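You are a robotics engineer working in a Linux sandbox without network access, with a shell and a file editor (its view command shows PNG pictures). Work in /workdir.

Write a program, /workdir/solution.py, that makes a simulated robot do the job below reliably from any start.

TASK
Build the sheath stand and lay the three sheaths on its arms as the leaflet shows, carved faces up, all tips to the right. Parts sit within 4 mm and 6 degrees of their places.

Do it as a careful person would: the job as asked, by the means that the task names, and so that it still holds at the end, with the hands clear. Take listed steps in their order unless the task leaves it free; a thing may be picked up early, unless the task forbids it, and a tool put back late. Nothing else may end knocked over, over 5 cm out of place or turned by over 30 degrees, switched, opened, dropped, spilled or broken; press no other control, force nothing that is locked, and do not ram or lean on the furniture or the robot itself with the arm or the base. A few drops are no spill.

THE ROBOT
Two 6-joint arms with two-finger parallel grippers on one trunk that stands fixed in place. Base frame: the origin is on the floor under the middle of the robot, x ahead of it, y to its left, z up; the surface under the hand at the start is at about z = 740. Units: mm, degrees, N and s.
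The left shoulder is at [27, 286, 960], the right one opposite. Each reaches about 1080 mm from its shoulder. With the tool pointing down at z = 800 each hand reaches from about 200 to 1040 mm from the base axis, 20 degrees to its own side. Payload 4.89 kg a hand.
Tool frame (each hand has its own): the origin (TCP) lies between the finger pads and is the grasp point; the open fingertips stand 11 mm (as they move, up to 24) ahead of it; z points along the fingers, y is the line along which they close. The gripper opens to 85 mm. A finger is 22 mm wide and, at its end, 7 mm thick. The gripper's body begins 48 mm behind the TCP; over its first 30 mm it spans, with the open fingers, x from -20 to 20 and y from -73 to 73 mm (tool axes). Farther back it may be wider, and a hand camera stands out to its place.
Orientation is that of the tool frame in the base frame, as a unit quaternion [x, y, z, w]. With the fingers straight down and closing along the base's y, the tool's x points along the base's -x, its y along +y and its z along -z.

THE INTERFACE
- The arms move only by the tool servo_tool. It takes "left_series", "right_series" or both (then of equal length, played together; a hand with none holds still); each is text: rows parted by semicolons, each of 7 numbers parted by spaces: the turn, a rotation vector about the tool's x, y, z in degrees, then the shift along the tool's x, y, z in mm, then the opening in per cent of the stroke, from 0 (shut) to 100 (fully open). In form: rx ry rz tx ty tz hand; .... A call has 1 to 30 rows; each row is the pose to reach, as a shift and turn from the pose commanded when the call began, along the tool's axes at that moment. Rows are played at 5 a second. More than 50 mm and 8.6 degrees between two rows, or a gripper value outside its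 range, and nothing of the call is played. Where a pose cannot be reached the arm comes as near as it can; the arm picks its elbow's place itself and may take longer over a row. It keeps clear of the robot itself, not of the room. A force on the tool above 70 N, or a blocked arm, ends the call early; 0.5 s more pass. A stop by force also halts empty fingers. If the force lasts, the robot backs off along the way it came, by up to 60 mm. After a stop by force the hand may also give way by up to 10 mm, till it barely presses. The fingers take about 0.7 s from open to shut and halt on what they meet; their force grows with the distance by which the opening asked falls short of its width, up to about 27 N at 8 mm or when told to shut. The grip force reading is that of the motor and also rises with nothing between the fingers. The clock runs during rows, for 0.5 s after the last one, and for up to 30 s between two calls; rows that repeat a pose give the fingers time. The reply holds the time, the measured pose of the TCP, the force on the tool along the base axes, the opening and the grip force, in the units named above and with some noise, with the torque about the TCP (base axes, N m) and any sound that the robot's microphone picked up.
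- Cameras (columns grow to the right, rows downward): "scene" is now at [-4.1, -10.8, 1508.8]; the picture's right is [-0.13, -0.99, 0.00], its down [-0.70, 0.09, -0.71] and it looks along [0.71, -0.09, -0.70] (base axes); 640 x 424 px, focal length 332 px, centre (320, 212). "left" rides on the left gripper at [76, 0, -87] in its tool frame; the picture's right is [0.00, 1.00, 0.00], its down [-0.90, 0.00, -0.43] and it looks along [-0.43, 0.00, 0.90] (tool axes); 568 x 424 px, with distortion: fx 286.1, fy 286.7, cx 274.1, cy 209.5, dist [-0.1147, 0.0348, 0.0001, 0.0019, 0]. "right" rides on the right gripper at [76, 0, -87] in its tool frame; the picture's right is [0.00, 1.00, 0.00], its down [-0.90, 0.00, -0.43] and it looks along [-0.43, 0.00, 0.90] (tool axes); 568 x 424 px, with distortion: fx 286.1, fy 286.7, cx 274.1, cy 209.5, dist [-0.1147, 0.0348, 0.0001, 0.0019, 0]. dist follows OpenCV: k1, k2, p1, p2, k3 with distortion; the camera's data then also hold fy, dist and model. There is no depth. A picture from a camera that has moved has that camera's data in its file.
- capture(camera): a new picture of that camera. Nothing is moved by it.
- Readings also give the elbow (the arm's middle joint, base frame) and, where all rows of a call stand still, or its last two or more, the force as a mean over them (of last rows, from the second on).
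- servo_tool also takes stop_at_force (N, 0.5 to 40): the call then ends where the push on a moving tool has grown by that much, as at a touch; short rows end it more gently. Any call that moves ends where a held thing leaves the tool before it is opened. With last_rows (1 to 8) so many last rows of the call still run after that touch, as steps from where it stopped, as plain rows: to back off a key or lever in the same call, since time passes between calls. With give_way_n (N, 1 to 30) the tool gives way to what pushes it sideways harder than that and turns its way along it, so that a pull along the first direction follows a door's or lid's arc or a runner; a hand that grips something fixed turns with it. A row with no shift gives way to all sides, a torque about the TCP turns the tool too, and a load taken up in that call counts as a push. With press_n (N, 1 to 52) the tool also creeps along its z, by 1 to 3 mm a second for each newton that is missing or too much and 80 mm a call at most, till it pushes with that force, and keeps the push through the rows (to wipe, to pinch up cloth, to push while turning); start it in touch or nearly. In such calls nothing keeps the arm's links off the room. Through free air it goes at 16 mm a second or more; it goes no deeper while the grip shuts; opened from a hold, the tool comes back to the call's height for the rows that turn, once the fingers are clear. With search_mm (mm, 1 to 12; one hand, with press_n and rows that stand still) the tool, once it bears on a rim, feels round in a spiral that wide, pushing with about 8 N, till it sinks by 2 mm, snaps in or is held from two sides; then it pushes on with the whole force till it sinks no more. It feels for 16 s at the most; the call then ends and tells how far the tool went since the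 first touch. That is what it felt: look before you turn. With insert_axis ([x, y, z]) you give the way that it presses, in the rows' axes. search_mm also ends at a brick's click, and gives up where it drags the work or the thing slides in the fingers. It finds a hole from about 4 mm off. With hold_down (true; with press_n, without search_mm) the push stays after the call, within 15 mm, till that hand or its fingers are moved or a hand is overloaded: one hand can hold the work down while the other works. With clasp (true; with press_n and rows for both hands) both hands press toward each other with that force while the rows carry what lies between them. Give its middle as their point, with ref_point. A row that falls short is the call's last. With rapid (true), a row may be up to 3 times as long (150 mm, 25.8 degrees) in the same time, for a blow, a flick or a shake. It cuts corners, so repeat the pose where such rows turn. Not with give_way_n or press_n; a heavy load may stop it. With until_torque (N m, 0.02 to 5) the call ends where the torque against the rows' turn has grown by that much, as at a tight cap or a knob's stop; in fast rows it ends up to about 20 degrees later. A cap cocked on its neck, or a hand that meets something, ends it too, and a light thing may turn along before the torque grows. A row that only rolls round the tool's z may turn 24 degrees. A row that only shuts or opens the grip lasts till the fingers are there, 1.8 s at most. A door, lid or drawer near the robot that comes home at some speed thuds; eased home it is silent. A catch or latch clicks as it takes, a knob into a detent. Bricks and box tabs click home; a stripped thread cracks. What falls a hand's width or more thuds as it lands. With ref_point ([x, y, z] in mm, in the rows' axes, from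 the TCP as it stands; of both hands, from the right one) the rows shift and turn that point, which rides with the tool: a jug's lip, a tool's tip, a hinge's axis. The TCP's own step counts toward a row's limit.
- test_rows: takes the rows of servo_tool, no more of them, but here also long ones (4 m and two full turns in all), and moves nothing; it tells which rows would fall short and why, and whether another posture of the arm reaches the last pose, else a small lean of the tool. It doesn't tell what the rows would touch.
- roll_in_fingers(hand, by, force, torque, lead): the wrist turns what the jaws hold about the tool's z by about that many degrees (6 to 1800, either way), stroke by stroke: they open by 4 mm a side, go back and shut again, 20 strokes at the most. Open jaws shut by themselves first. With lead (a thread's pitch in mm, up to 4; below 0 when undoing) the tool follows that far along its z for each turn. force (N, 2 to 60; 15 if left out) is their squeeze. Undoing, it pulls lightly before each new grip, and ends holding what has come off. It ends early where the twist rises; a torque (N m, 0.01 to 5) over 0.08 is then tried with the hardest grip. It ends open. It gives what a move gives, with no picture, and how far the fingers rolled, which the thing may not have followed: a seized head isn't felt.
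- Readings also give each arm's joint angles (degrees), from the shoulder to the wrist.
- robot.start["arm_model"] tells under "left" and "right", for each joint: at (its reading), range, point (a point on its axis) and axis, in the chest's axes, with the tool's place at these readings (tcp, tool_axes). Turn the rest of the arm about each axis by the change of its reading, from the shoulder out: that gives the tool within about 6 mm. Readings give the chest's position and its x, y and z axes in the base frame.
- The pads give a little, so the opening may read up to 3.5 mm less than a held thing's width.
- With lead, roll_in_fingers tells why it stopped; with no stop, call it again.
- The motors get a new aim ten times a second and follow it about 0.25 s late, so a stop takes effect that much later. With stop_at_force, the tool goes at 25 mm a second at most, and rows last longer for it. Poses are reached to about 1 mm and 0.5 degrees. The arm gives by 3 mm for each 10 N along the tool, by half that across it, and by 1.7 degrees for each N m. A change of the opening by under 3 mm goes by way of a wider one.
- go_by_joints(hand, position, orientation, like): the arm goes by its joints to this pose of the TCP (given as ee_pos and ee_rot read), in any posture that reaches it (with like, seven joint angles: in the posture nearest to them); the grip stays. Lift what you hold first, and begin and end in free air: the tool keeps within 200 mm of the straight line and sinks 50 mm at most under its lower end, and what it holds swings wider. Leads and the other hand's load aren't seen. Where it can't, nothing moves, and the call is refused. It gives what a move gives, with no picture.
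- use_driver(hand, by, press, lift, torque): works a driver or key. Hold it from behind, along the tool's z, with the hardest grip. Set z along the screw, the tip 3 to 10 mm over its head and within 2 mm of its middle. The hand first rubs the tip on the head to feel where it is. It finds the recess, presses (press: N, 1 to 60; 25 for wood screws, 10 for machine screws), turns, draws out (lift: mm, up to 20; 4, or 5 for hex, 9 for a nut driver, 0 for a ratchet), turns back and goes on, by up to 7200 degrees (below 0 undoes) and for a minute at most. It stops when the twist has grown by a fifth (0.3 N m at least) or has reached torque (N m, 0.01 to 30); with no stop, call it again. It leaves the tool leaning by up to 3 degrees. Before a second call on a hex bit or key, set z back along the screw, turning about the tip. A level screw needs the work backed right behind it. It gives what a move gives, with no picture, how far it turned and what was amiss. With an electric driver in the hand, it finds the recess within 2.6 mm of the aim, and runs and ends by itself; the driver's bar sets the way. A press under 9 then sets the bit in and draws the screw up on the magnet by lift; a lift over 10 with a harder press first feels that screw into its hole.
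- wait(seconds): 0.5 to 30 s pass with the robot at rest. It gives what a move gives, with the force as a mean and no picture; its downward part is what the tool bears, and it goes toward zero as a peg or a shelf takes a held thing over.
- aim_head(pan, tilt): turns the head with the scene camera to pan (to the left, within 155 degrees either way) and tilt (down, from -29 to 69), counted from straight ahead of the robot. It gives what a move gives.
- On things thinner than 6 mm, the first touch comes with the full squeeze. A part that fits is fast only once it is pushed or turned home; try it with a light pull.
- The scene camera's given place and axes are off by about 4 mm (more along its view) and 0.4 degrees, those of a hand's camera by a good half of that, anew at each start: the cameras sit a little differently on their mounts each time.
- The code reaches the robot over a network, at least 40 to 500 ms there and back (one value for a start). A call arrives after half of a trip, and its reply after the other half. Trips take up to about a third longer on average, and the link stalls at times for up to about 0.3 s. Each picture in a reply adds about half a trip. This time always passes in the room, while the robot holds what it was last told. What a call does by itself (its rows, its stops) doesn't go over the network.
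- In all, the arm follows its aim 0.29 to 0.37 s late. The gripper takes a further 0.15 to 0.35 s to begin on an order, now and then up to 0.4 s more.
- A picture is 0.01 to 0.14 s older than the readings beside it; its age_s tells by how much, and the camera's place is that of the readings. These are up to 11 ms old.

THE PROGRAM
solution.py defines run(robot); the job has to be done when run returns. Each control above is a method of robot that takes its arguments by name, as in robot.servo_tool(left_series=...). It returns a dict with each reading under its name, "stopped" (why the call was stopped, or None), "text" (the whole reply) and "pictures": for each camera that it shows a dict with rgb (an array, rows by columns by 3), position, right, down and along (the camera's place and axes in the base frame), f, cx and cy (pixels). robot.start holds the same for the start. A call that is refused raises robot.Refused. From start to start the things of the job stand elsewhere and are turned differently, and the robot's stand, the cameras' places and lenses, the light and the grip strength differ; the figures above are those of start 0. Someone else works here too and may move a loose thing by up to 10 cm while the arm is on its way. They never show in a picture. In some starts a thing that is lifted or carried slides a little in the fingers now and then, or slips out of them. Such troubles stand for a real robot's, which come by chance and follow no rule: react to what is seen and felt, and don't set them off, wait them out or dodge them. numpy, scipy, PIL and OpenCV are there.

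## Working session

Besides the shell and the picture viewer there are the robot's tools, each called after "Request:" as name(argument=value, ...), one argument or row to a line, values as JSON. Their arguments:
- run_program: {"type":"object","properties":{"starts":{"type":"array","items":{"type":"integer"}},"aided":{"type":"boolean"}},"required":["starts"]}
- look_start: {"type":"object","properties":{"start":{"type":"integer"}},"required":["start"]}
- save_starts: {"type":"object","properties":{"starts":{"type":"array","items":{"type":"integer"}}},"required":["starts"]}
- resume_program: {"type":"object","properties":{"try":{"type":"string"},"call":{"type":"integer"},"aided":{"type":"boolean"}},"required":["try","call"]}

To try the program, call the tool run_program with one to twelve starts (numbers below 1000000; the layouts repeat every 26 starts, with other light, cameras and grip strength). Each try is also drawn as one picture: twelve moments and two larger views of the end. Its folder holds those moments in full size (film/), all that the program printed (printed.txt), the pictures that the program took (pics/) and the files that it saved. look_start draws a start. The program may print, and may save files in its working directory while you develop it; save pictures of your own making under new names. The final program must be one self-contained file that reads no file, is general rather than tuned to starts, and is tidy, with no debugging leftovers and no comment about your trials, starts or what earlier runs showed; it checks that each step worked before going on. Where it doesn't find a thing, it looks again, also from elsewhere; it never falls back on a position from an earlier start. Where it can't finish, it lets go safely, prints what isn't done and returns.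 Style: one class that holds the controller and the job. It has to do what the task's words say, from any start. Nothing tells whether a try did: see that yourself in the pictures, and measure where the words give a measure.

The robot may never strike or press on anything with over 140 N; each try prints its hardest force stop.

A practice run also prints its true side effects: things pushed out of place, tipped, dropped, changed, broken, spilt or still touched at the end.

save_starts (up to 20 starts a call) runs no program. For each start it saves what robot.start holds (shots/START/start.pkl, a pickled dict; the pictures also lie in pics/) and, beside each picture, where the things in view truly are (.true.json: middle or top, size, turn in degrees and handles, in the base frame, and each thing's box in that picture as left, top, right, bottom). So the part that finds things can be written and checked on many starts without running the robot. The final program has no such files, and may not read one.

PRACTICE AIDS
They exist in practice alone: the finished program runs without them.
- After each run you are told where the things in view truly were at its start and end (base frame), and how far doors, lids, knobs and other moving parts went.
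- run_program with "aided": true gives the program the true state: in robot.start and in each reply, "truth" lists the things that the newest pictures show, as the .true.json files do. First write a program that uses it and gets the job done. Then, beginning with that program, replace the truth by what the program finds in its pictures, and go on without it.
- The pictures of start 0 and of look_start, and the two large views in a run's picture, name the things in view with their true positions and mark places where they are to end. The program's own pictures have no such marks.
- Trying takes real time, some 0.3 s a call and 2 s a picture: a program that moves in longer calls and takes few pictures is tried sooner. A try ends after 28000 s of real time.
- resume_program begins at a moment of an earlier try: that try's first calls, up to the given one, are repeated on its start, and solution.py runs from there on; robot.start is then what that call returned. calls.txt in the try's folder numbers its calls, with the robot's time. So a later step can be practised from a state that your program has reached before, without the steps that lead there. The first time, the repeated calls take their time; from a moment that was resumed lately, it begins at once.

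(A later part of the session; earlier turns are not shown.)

View /workdir/v/a.png

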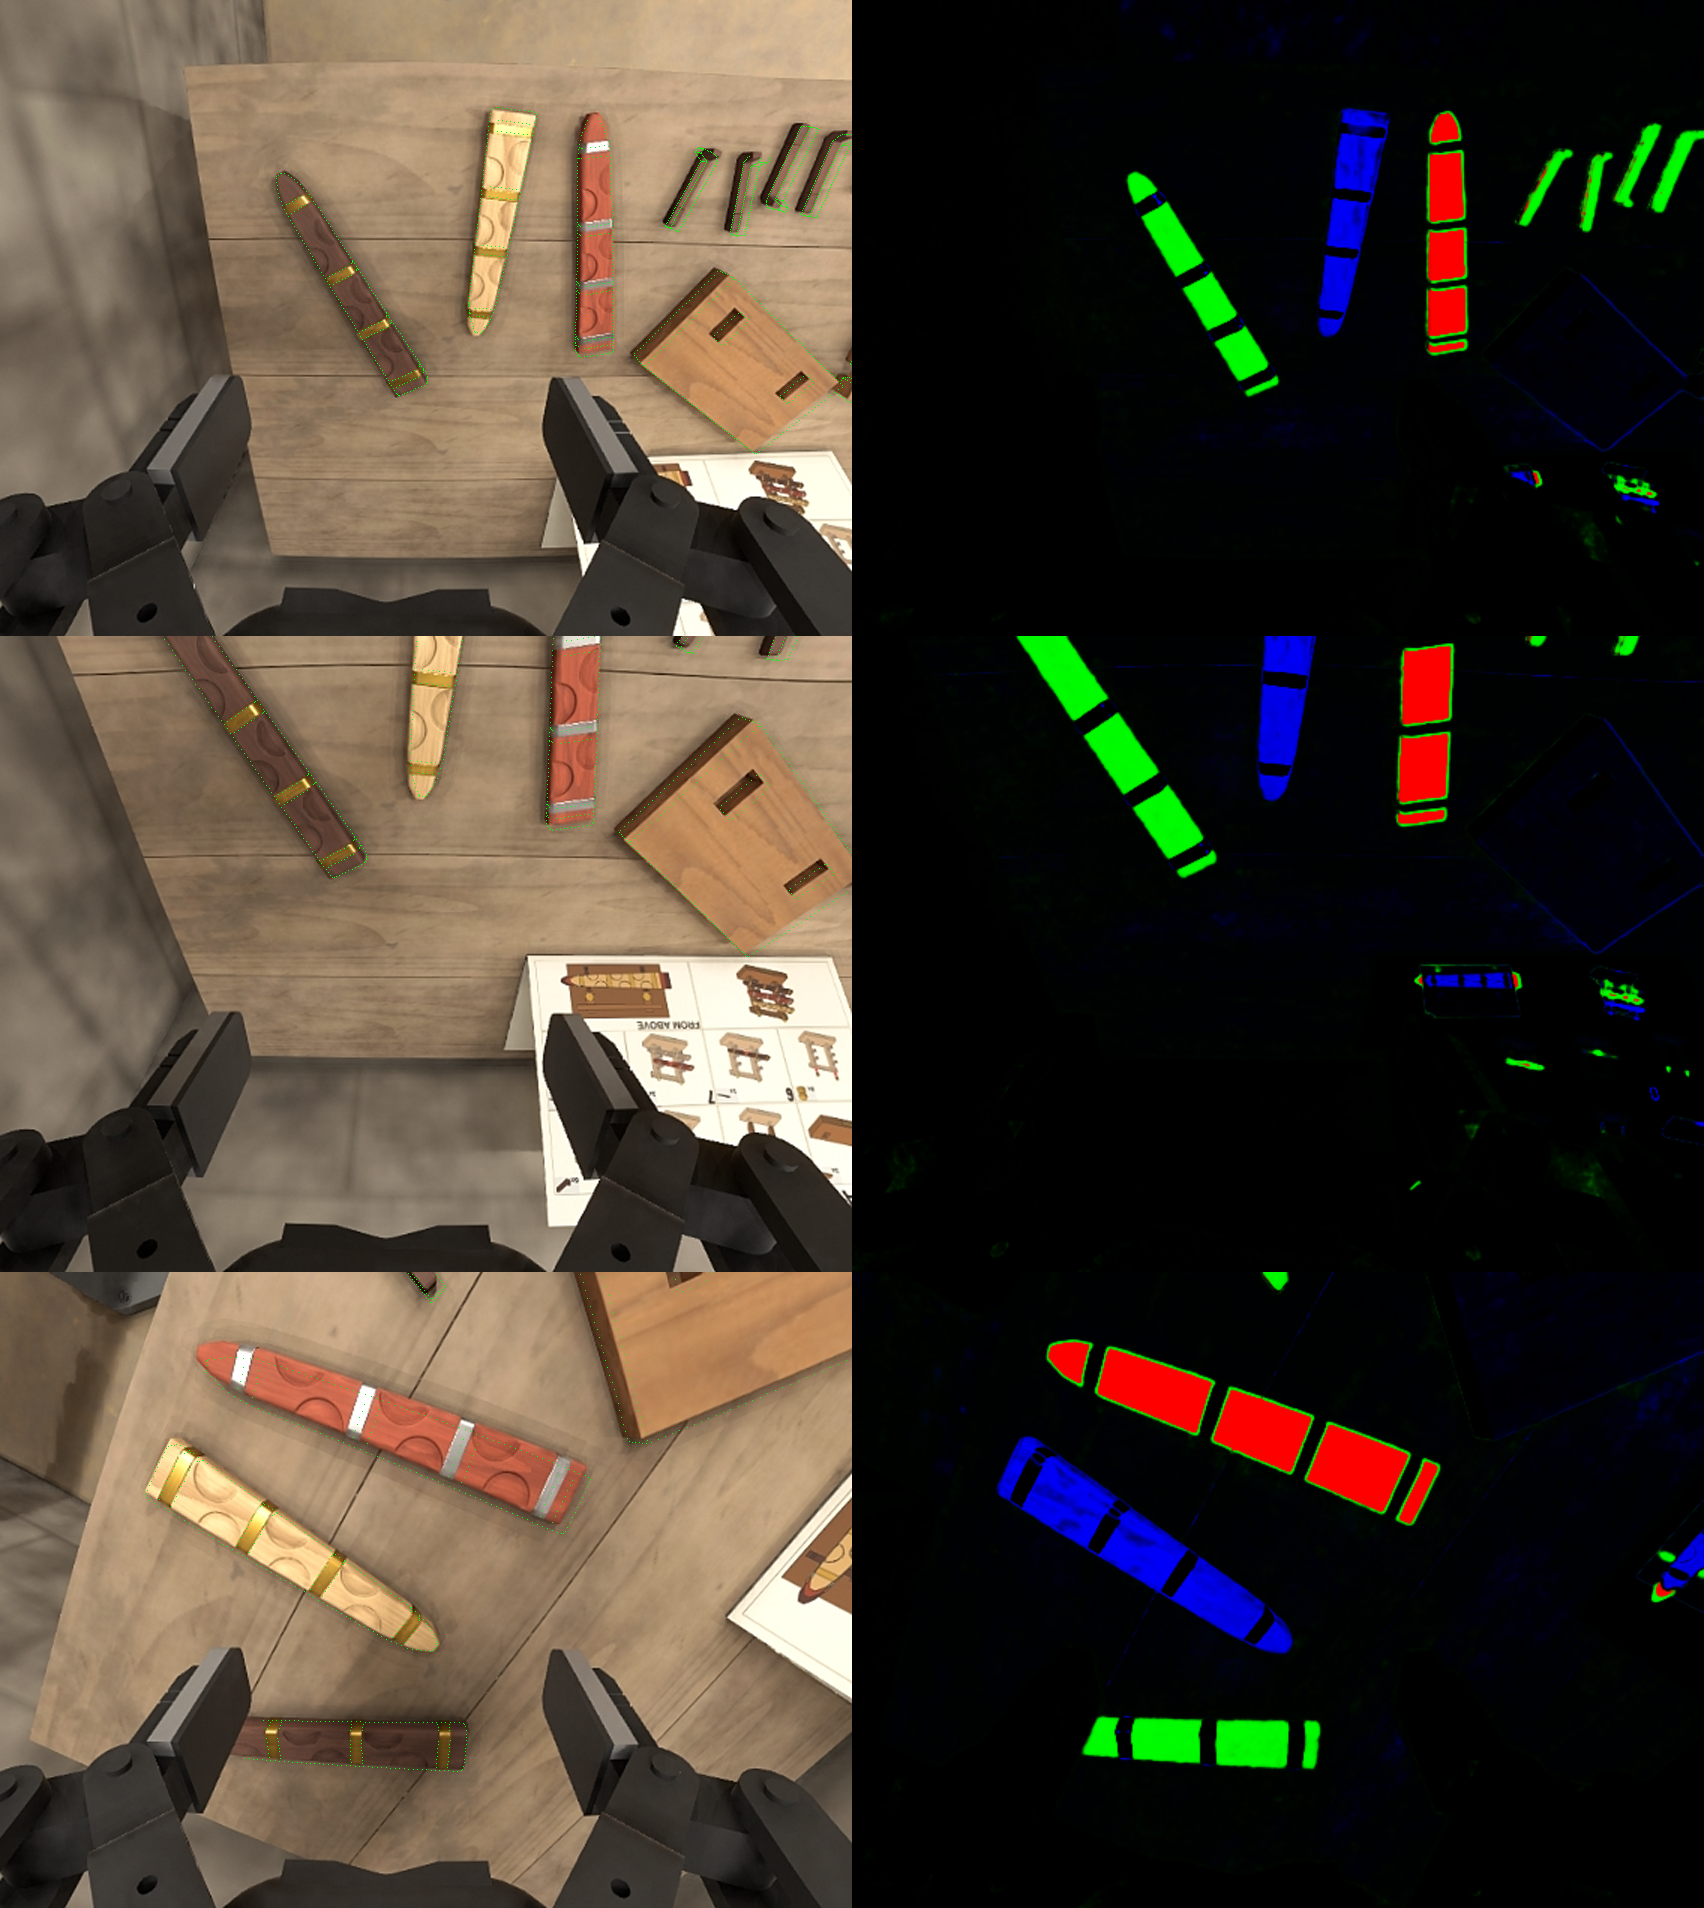

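```bash
cd /workdir && wc -l src/*.py
```

```text
    15 src/00_head.py
   138 src/10_geom.py
   154 src/20_shapes.py
    91 src/25_robot.py
   441 src/30_vision.py
   235 src/35_grips.py
  1013 src/40_class.py
  2087 total
```

```bash
cd /workdir && cat src/00_head.py src/10_geom.py src/20_shapes.py
```

```text
from contextlib import suppress
from functools import lru_cache
from itertools import chain, islice, product
from types import SimpleNamespace as Record

import cv2
import numpy as np
from scipy import ndimage
from scipy.linalg import block_diag
from scipy.sparse.csgraph import dijkstra
from scipy.spatial.transform import Rotation

HANDS = ("left", "right")
OTHER = {"left": "right", "right": "left"}
TABLE = 740.0


# ---------------------------------------------------------------- poses and boxes

EX, EY, EZ = np.eye(3)


def unit(v):
    v = np.asarray(v, float)
    return v / np.maximum(np.linalg.norm(v, axis=-1, keepdims=True), 1e-9)


def pose(shift=(0, 0, 0), turn=(0, 0, 0)):
    """4x4 pose from a shift and a rotation vector in degrees (or a 3x3 matrix)."""
    T = np.eye(4)
    turn = np.asarray(turn, float)
    T[:3, :3] = turn if turn.ndim == 2 else cv2.Rodrigues(np.radians(turn))[0]
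    T[:3, 3] = shift
    return T


def inverse(T):
    return np.linalg.inv(T)


def turn_of(T):
    """Rotation vector of a pose, in degrees."""
    return Rotation.from_matrix(T[..., :3, :3]).as_rotvec(degrees=True)


def apart(A, B):
    """Distance and angle between two poses."""
    D = inverse(A) @ B
    return np.linalg.norm(D[..., :3, 3], axis=-1), np.linalg.norm(turn_of(D), axis=-1)


def shifted(T, shift):
    """The pose moved along the base axes."""
    T = T.copy()
    T[..., :3, 3] += shift
    return T


def between(A, B, share):
    """The pose that lies the given share of the way from A to B."""
    R = A[:3, :3] @ pose(turn=turn_of(inverse(A) @ B) * share)[:3, :3]
    return pose(A[:3, 3] + (B[:3, 3] - A[:3, 3]) * share, R)


def facing(z, y, at=(0, 0, 0)):
    """Pose with the given z axis and a y axis as near as can be to the given one."""
    z = unit(z)
    y = unit(y - z * np.dot(y, z))
    return pose(at, np.column_stack([np.cross(y, z), y, z]))


def heading(degrees):
    return np.array([np.cos(np.radians(degrees)), np.sin(np.radians(degrees)), 0.0])


TURNS = np.array([pose(turn=R) for R in Rotation.random(500, 0).as_matrix()])


def carry(T, points):
    return points @ T[:3, :3].T + T[:3, 3]


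def box(x, y, z, T=np.eye(4)):
    """A box from its ranges, as a 3x5 array: axes, middle, half sizes."""
    span = np.array([x, y, z], float)
    return np.column_stack([T[:3, :3], carry(T, span.mean(1)), np.abs(span[:, 1] - span[:, 0]) / 2])


def bar(a, b, half_x, half_thick):
    """A box from a to b, which lie in a plane of constant x."""
    a, b = np.asarray(a, float), np.asarray(b, float)
    T = facing(b - a, np.cross(b - a, EX), a)
    return box((-half_x, half_x), (-half_thick, half_thick), (0, np.linalg.norm(b - a)), T)


def drum(radius, z, T=np.eye(4)):
    """Three boxes that together are close to a cylinder about z."""
    return [box((-radius, radius), (-.55 * radius, .55 * radius), z, T @ pose(turn=EZ * a))
            for a in (0, 60, 120)]


def placed(T, boxes):
    """Boxes (k, 3, 5) carried by one pose, or by each of several: (..., k, 3, 5)."""
    out = T[..., None, :3, :3] @ boxes
    out[..., 3] += T[..., None, :3, 3]
    out[..., 4] = boxes[..., 4]
    return out


def corners_of(boxes):
    signs = np.array(list(product((-1, 1), repeat=3)))
    return boxes[:, None, :, 3] + (signs * boxes[:, None, :, 4]) @ boxes[:, :, :3].transpose(0, 2, 1)


def separation(a, b):
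    """Gap between the boxes of each pair along their best separating axis; below 0 if they overlap."""
    ax, bx = a[:, :, :3].transpose(0, 2, 1), b[:, :, :3].transpose(0, 2, 1)
    crossed = np.cross(ax[:, :, None], bx[:, None]).reshape(-1, 9, 3)
    length = np.linalg.norm(crossed, axis=2, keepdims=True)
    axes = np.concatenate([ax, bx, np.where(length > 1e-3, crossed / (length + 1e-12), ax[:, :1])], 1)
    extent = np.abs(axes @ a[:, :, :3]) @ a[:, :, 4:] + np.abs(axes @ b[:, :, :3]) @ b[:, :, 4:]
    return (np.abs(axes @ (a[:, :, 3:4] - b[:, :, 3:4])) - extent)[..., 0].max(1)


def gaps(movers, fixed, limit=30.0):
    """Least gap, up to the limit, between each set of boxes (n, k, 3, 5) and the fixed boxes."""
    result = np.full(len(movers), float(limit))
    if not len(fixed) or not len(movers):
        return result
    flat = movers.reshape(-1, 3, 5)
    extents = [(np.abs(b[:, :, :3]) @ b[:, :, 4:])[..., 0] for b in (flat, fixed)]
    near = np.ones((len(flat), len(fixed)), bool)
    for k in range(3):
        near &= (np.abs(flat[:, k, 3, None] - fixed[:, k, 3])
                 < extents[0][:, k, None] + extents[1][:, k] + limit)
    i, j = np.nonzero(near)
    for s in range(0, len(i), 20000):
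        ii, jj = i[s:s + 20000], j[s:s + 20000]
        np.minimum.at(result, ii // movers.shape[1], separation(flat[ii], fixed[jj]))
    return result


def hidden(points, eye, boxes, grow=0.0):
    """Which points have a box between themselves and the eye."""
    if not len(boxes) or not len(points):
        return np.zeros(len(points), bool)
    axes, half = boxes[:, :, :3], np.maximum(boxes[:, None, :, 4] + grow, 0.1)
    start = (eye - boxes[:, None, :, 3]) @ axes
    ray = (points - eye) @ axes
    ray = np.where(np.abs(ray) < 1e-9, 1e-9, ray)
    one, two = (-half - start) / ray, (half - start) / ray
    enter, leave = np.minimum(one, two).max(2), np.maximum(one, two).min(2)
    return ((enter < leave) & (enter < 1) & (enter > 0)).any(0)


# ---------------------------------------------------------------- the kit

SMOOTH, RIDGE, GROOVE, INLAY = range(4)     # kinds of edge; an inlay's has the part's own material to its right
POST_X, POST_Y = 75.0, 28.0         # the mortises on the base: x to the right, y to the back
DOWEL_Y = -12.0                     # on an upright, from its middle
HOLES_Z = (-47.0, 8.0, 63.0)
BANDS = (-.862, -.34, .164, .762)   # on a sheath, in half lengths from its middle
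ARCS = ((-.64, 16.5), (-.5, -16.5), (-.17, 16.5), (0, -16.5), (.345, 16.5), (.5, -16.5))
ROUNDING = .28                      # how far a square edge is eased off on each face


def loft(rings, crease=50.0):
    """Edges of a solid made of polygons stacked along their normal: (from, to, normal, normal, kind)."""
    rings = np.asarray(rings, float)
    axis = unit(rings[-1].mean(0) - rings[0].mean(0))
    if np.cross(rings[0], np.roll(rings[0], -1, 0)).sum(0) @ axis < 0:
        rings = rings[:, ::-1]
    ahead = np.roll(rings, -1, 1)
    sides = unit(np.cross(ahead[1:] - rings[:-1], rings[1:] - ahead[:-1]))
    cap = np.broadcast_to(axis, sides[:1].shape)
    faces = np.concatenate([-cap, sides, cap])
    found = []
    for a, b, n, m in chain(
            zip(*(v.reshape(-1, 3) for v in (rings, ahead, faces[:-1], faces[1:]))),
            zip(*(v.reshape(-1, 3) for v in (rings[:-1], rings[1:], sides, np.roll(sides, 1, 1))))):
        sharp = n @ m < np.cos(np.radians(crease))
        found.append((a, b, n, m, SMOOTH if not sharp else RIDGE if np.cross(n, m) @ (b - a) < 0 else GROOVE))
    return found


def prism(outline, axis, half):
    """Edges of a polygon, given in the other two axes, drawn out along an axis."""
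    return loft([np.insert(np.array(outline, float), axis, side, axis=1) for side in (-half, half)], 25)


def lathe(profile, at=(0, 0, 0), sides=16):
    """Edges of a round solid about z, from (radius, z) pairs."""
    return loft([[heading(360 * k / sides) * r + EZ * z + at for k in range(sides)] for r, z in profile], 70)


def rim(middle, u, v):
    """Edges round a rectangular hole with half sides u and v, in a face that looks along u x v."""
    middle, u, v = (np.asarray(w, float) for w in (middle, u, v))
    corners = [middle + u + v, middle - u + v, middle - u - v, middle + u - v]
    normal = unit(np.cross(u, v))
    return [(corners[k - 1], corners[k], normal, normal, RIDGE) for k in range(4)]


def shape(stuff, edges, boxes, step, rests, pinches, core=None, balance=(0, 0, 0), folds=1, carved=False):
    """A part's model.

    rests: the part's axes that can point up when it lies on the table.
    pinches: (closing axis, width, points between the fingers).
    core: boxes inside the part, where its boxes stand out beyond its edges.
    folds: in how many ways it can be turned about its z and stay the same.
    """
    rows = []
    for a, b, n, m, sharpness in edges:
        length = np.linalg.norm(b - a)
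        count = max(1, int(round(length / step)))
        start = a - (n + m) * ROUNDING * (sharpness == RIDGE and abs(n @ m) < .5)
        rows += [[*(start + (b - a) * (k + .5) / count), *unit(b - a), *n, *m, sharpness, length / count / step]
                 for k in range(count)]
    rows, boxes = np.array(rows), np.array(boxes)
    corners = corners_of(boxes).reshape(-1, 3)
    return Record(stuff=stuff, points=rows[:, :3], along=rows[:, 3:6], normals=(rows[:, 6:9], rows[:, 9:12]),
                  sharpness=rows[:, 12], share=np.minimum(rows[:, 13], 1), boxes=boxes, corners=corners,
                  core=boxes if core is None else np.array(core), half=np.abs(corners).max(0),
                  rests=rests, pinches=pinches, balance=np.array(balance, float), carved=carved,
                  twins=np.array([pose(turn=EZ * 360 * k / folds) for k in range(folds)]))


def base_shape():
    edges = prism([(-125, -70), (125, -70), (125, 70), (-125, 70)], 2, 14)
    for x in (-POST_X, POST_X):
        edges += rim((x, POST_Y, 14), EX * 10.4, EY * 20.4)
    boxes = [box((-125, 125), (-70, 7.6), (-14, 14)), box((-125, 125), (48.4, 70), (-14, 14)),
             box((-125, 125), (7.6, 48.4), (-14, -6))]
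    boxes += [box(x, (7.6, 48.4), (-6, 14)) for x in ((-125, -85.4), (-64.6, 64.6), (85.4, 125))]
    points = [(x, POST_Y, z) for x in (-105.2, 105.2) for z in (10, 12.5)]
    return shape("oak", edges, boxes, 5, [EZ], [(EX, 39.6, points)], core=[box((-125, 125), (-70, 70), (-14, 14))],
                 balance=(0, POST_Y, 0))


def upright_shape():
    edges = prism([(-20, -112), (20, -112), (20, -93), (27, -93), (27, 101.6), (20.4, 101.6), (20.4, 88.6),
                   (7.8, 88.6), (7.8, 101.6), (-27, 101.6), (-27, -93), (-20, -93)], 0, 10)
    edges += lathe([(4, 101.6), (4, 111), (2.5, 113)], EY * DOWEL_Y, 12)
    for z in HOLES_Z:
        edges += rim((0, -27, z), EX * 5.3, EZ * 6.5)
    boxes = [box((-10, 10), (-20, 20), (-113, -93)), box((-10, 10), (-27, 27), (-93, 88.6)),
             box((-10, 10), (-27, 7.6), (88.6, 101.6)), box((-10, 10), (20.4, 27), (88.6, 101.6)),
             box((-3, 3), (DOWEL_Y - 3, DOWEL_Y + 3), (101.6, 113))]
    points = [(0, 0, z) for z in range(-60, 61, 15)]
    return shape("oak", edges, boxes, 3, [EX, -EX, EY, -EY], [(EY, 54, points), (EX, 20, points)])


def rail_shape():
    side = [(110, 13), (110, -13), (85.7, -13), (85.7, 0), (64.3, 0), (64.3, -13)]
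    edges = prism(side + [(-x, z) for x, z in side[::-1]], 1, 6)
    boxes = [box((-110, 110), (-6, 6), (0, 13))]
    boxes += [box(x, (-6, 6), (-13, 0)) for x in ((-110, -85.7), (-64.3, 64.3), (85.7, 110))]
    points = [(x, 0, 0) for x in range(-45, 46, 15)]
    return shape("oak", edges, boxes, 3, [EZ, -EZ, EY], [(EY, 12, points), (EZ, 26, points)], folds=2)


def arm_shape():
    edges = prism([(42.7, -11.5), (42.7, .3), (-32.3, .3), (-37.2, 11.2), (-42.7, 11.2), (-42.7, -5),
                   (-36.3, -11.5)], 0, 5)
    boxes = [box((-5, 5), (-36.3, 42.7), (-11.5, .3)), box((-5, 5), (-42.7, -36.3), (-5, 11.2))]
    points = [(0, y, -5.6) for y in (-20, -10, 0, 15, 30)]
    return shape("rosewood", edges, boxes, 2, [EZ, EX, -EX], [(EX, 10, points), (EZ, 12, points)],
                 balance=(0, -3, -5))


def finial_shape():
    edges = lathe([(11, -14.5), (10.9, -6.6), (8.5, -1.5), (10.8, 3.6), (10.7, 7.4), (7.4, 12), (1, 14.5)],
                  sides=24)
    pinches = [(EY, 22, [(0, 0, 0)]), (EZ, 29, [(4, 0, 0)])]
    pinches += [(np.roll(heading(slant), 1), 31, [(0, 0, 0)]) for slant in (30, 60)]
    return shape("brass", edges, drum(11, (-14.5, 14)), 2, [EZ, EX], pinches, core=[box((-5, 5), (-5, 5), (-14, 12))],
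                 folds=12)


def sheath_shape(stuff, half):
    """A sheath with its tip toward +x and its carved face toward +z."""
    sections = np.array([(-half, 18.2, 6.2), (1 - half, 20.7, 8.7), (3.5 - half, 21.6, 9.7),
                         (half - 34.5, 14.5, 9.3), (half - 17, 10.8, 9), (half, 3.4, 4.7)])

    def breadth(x):
        return np.interp(x, sections[:, 0], sections[:, 1])

    rings = [[(x, sy * (w - c * (1 - np.cos(a))), sz * (t - c * (1 - np.sin(a))))
              for sy, sz in ((1, 1), (-1, 1), (-1, -1), (1, -1)) for a in np.radians([0, 45, 90][::sy * sz])]
             for x, w, t in sections for c in [min(3.5, w / 4)]]
    edges = loft(rings, 60)
    for band, side, out in product(BANDS, (-1, 1), (1, -1)):
        x = half * band + 5 * side
        for normal, middle, reach in ((EZ * out, 9.8, breadth(x) - 4), (EY * out, breadth(x) + .2, 6)):
            ends = EX * x + normal * middle + np.outer((-reach, reach), np.cross(normal, EX * side))
            edges.append((*ends, normal, normal, INLAY))
    cuts = np.r_[np.linspace(-half, half - 34.5, 6), half - 17, half]
    boxes = [box(x, (-breadth(np.mean(x)), breadth(np.mean(x))), (-10, 10)) for x in zip(cuts, cuts[1:])]
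    pinches = [(EY, 2 * breadth(x - 8), [(x, 0, 0)]) for x in range(-42, 19, 10)]
    pinches += [(EZ, 19, [(x, 0, 0) for x in range(-50, 51, 10)])]
    return shape(stuff, edges, boxes, 4, [EZ, -EZ], pinches, core=[box((-half, half - 30), (-12, 12), (-7, 7))],
                 balance=(-12, 0, 0), carved=True)


KIT = {"base": base_shape(), "upright": upright_shape(), "rail": rail_shape(), "arm": arm_shape(),
       "finial": finial_shape(), "dark sheath": sheath_shape("rosewood", 145),
       "red sheath": sheath_shape("red", 132.5), "pale sheath": sheath_shape("pale", 120)}
```

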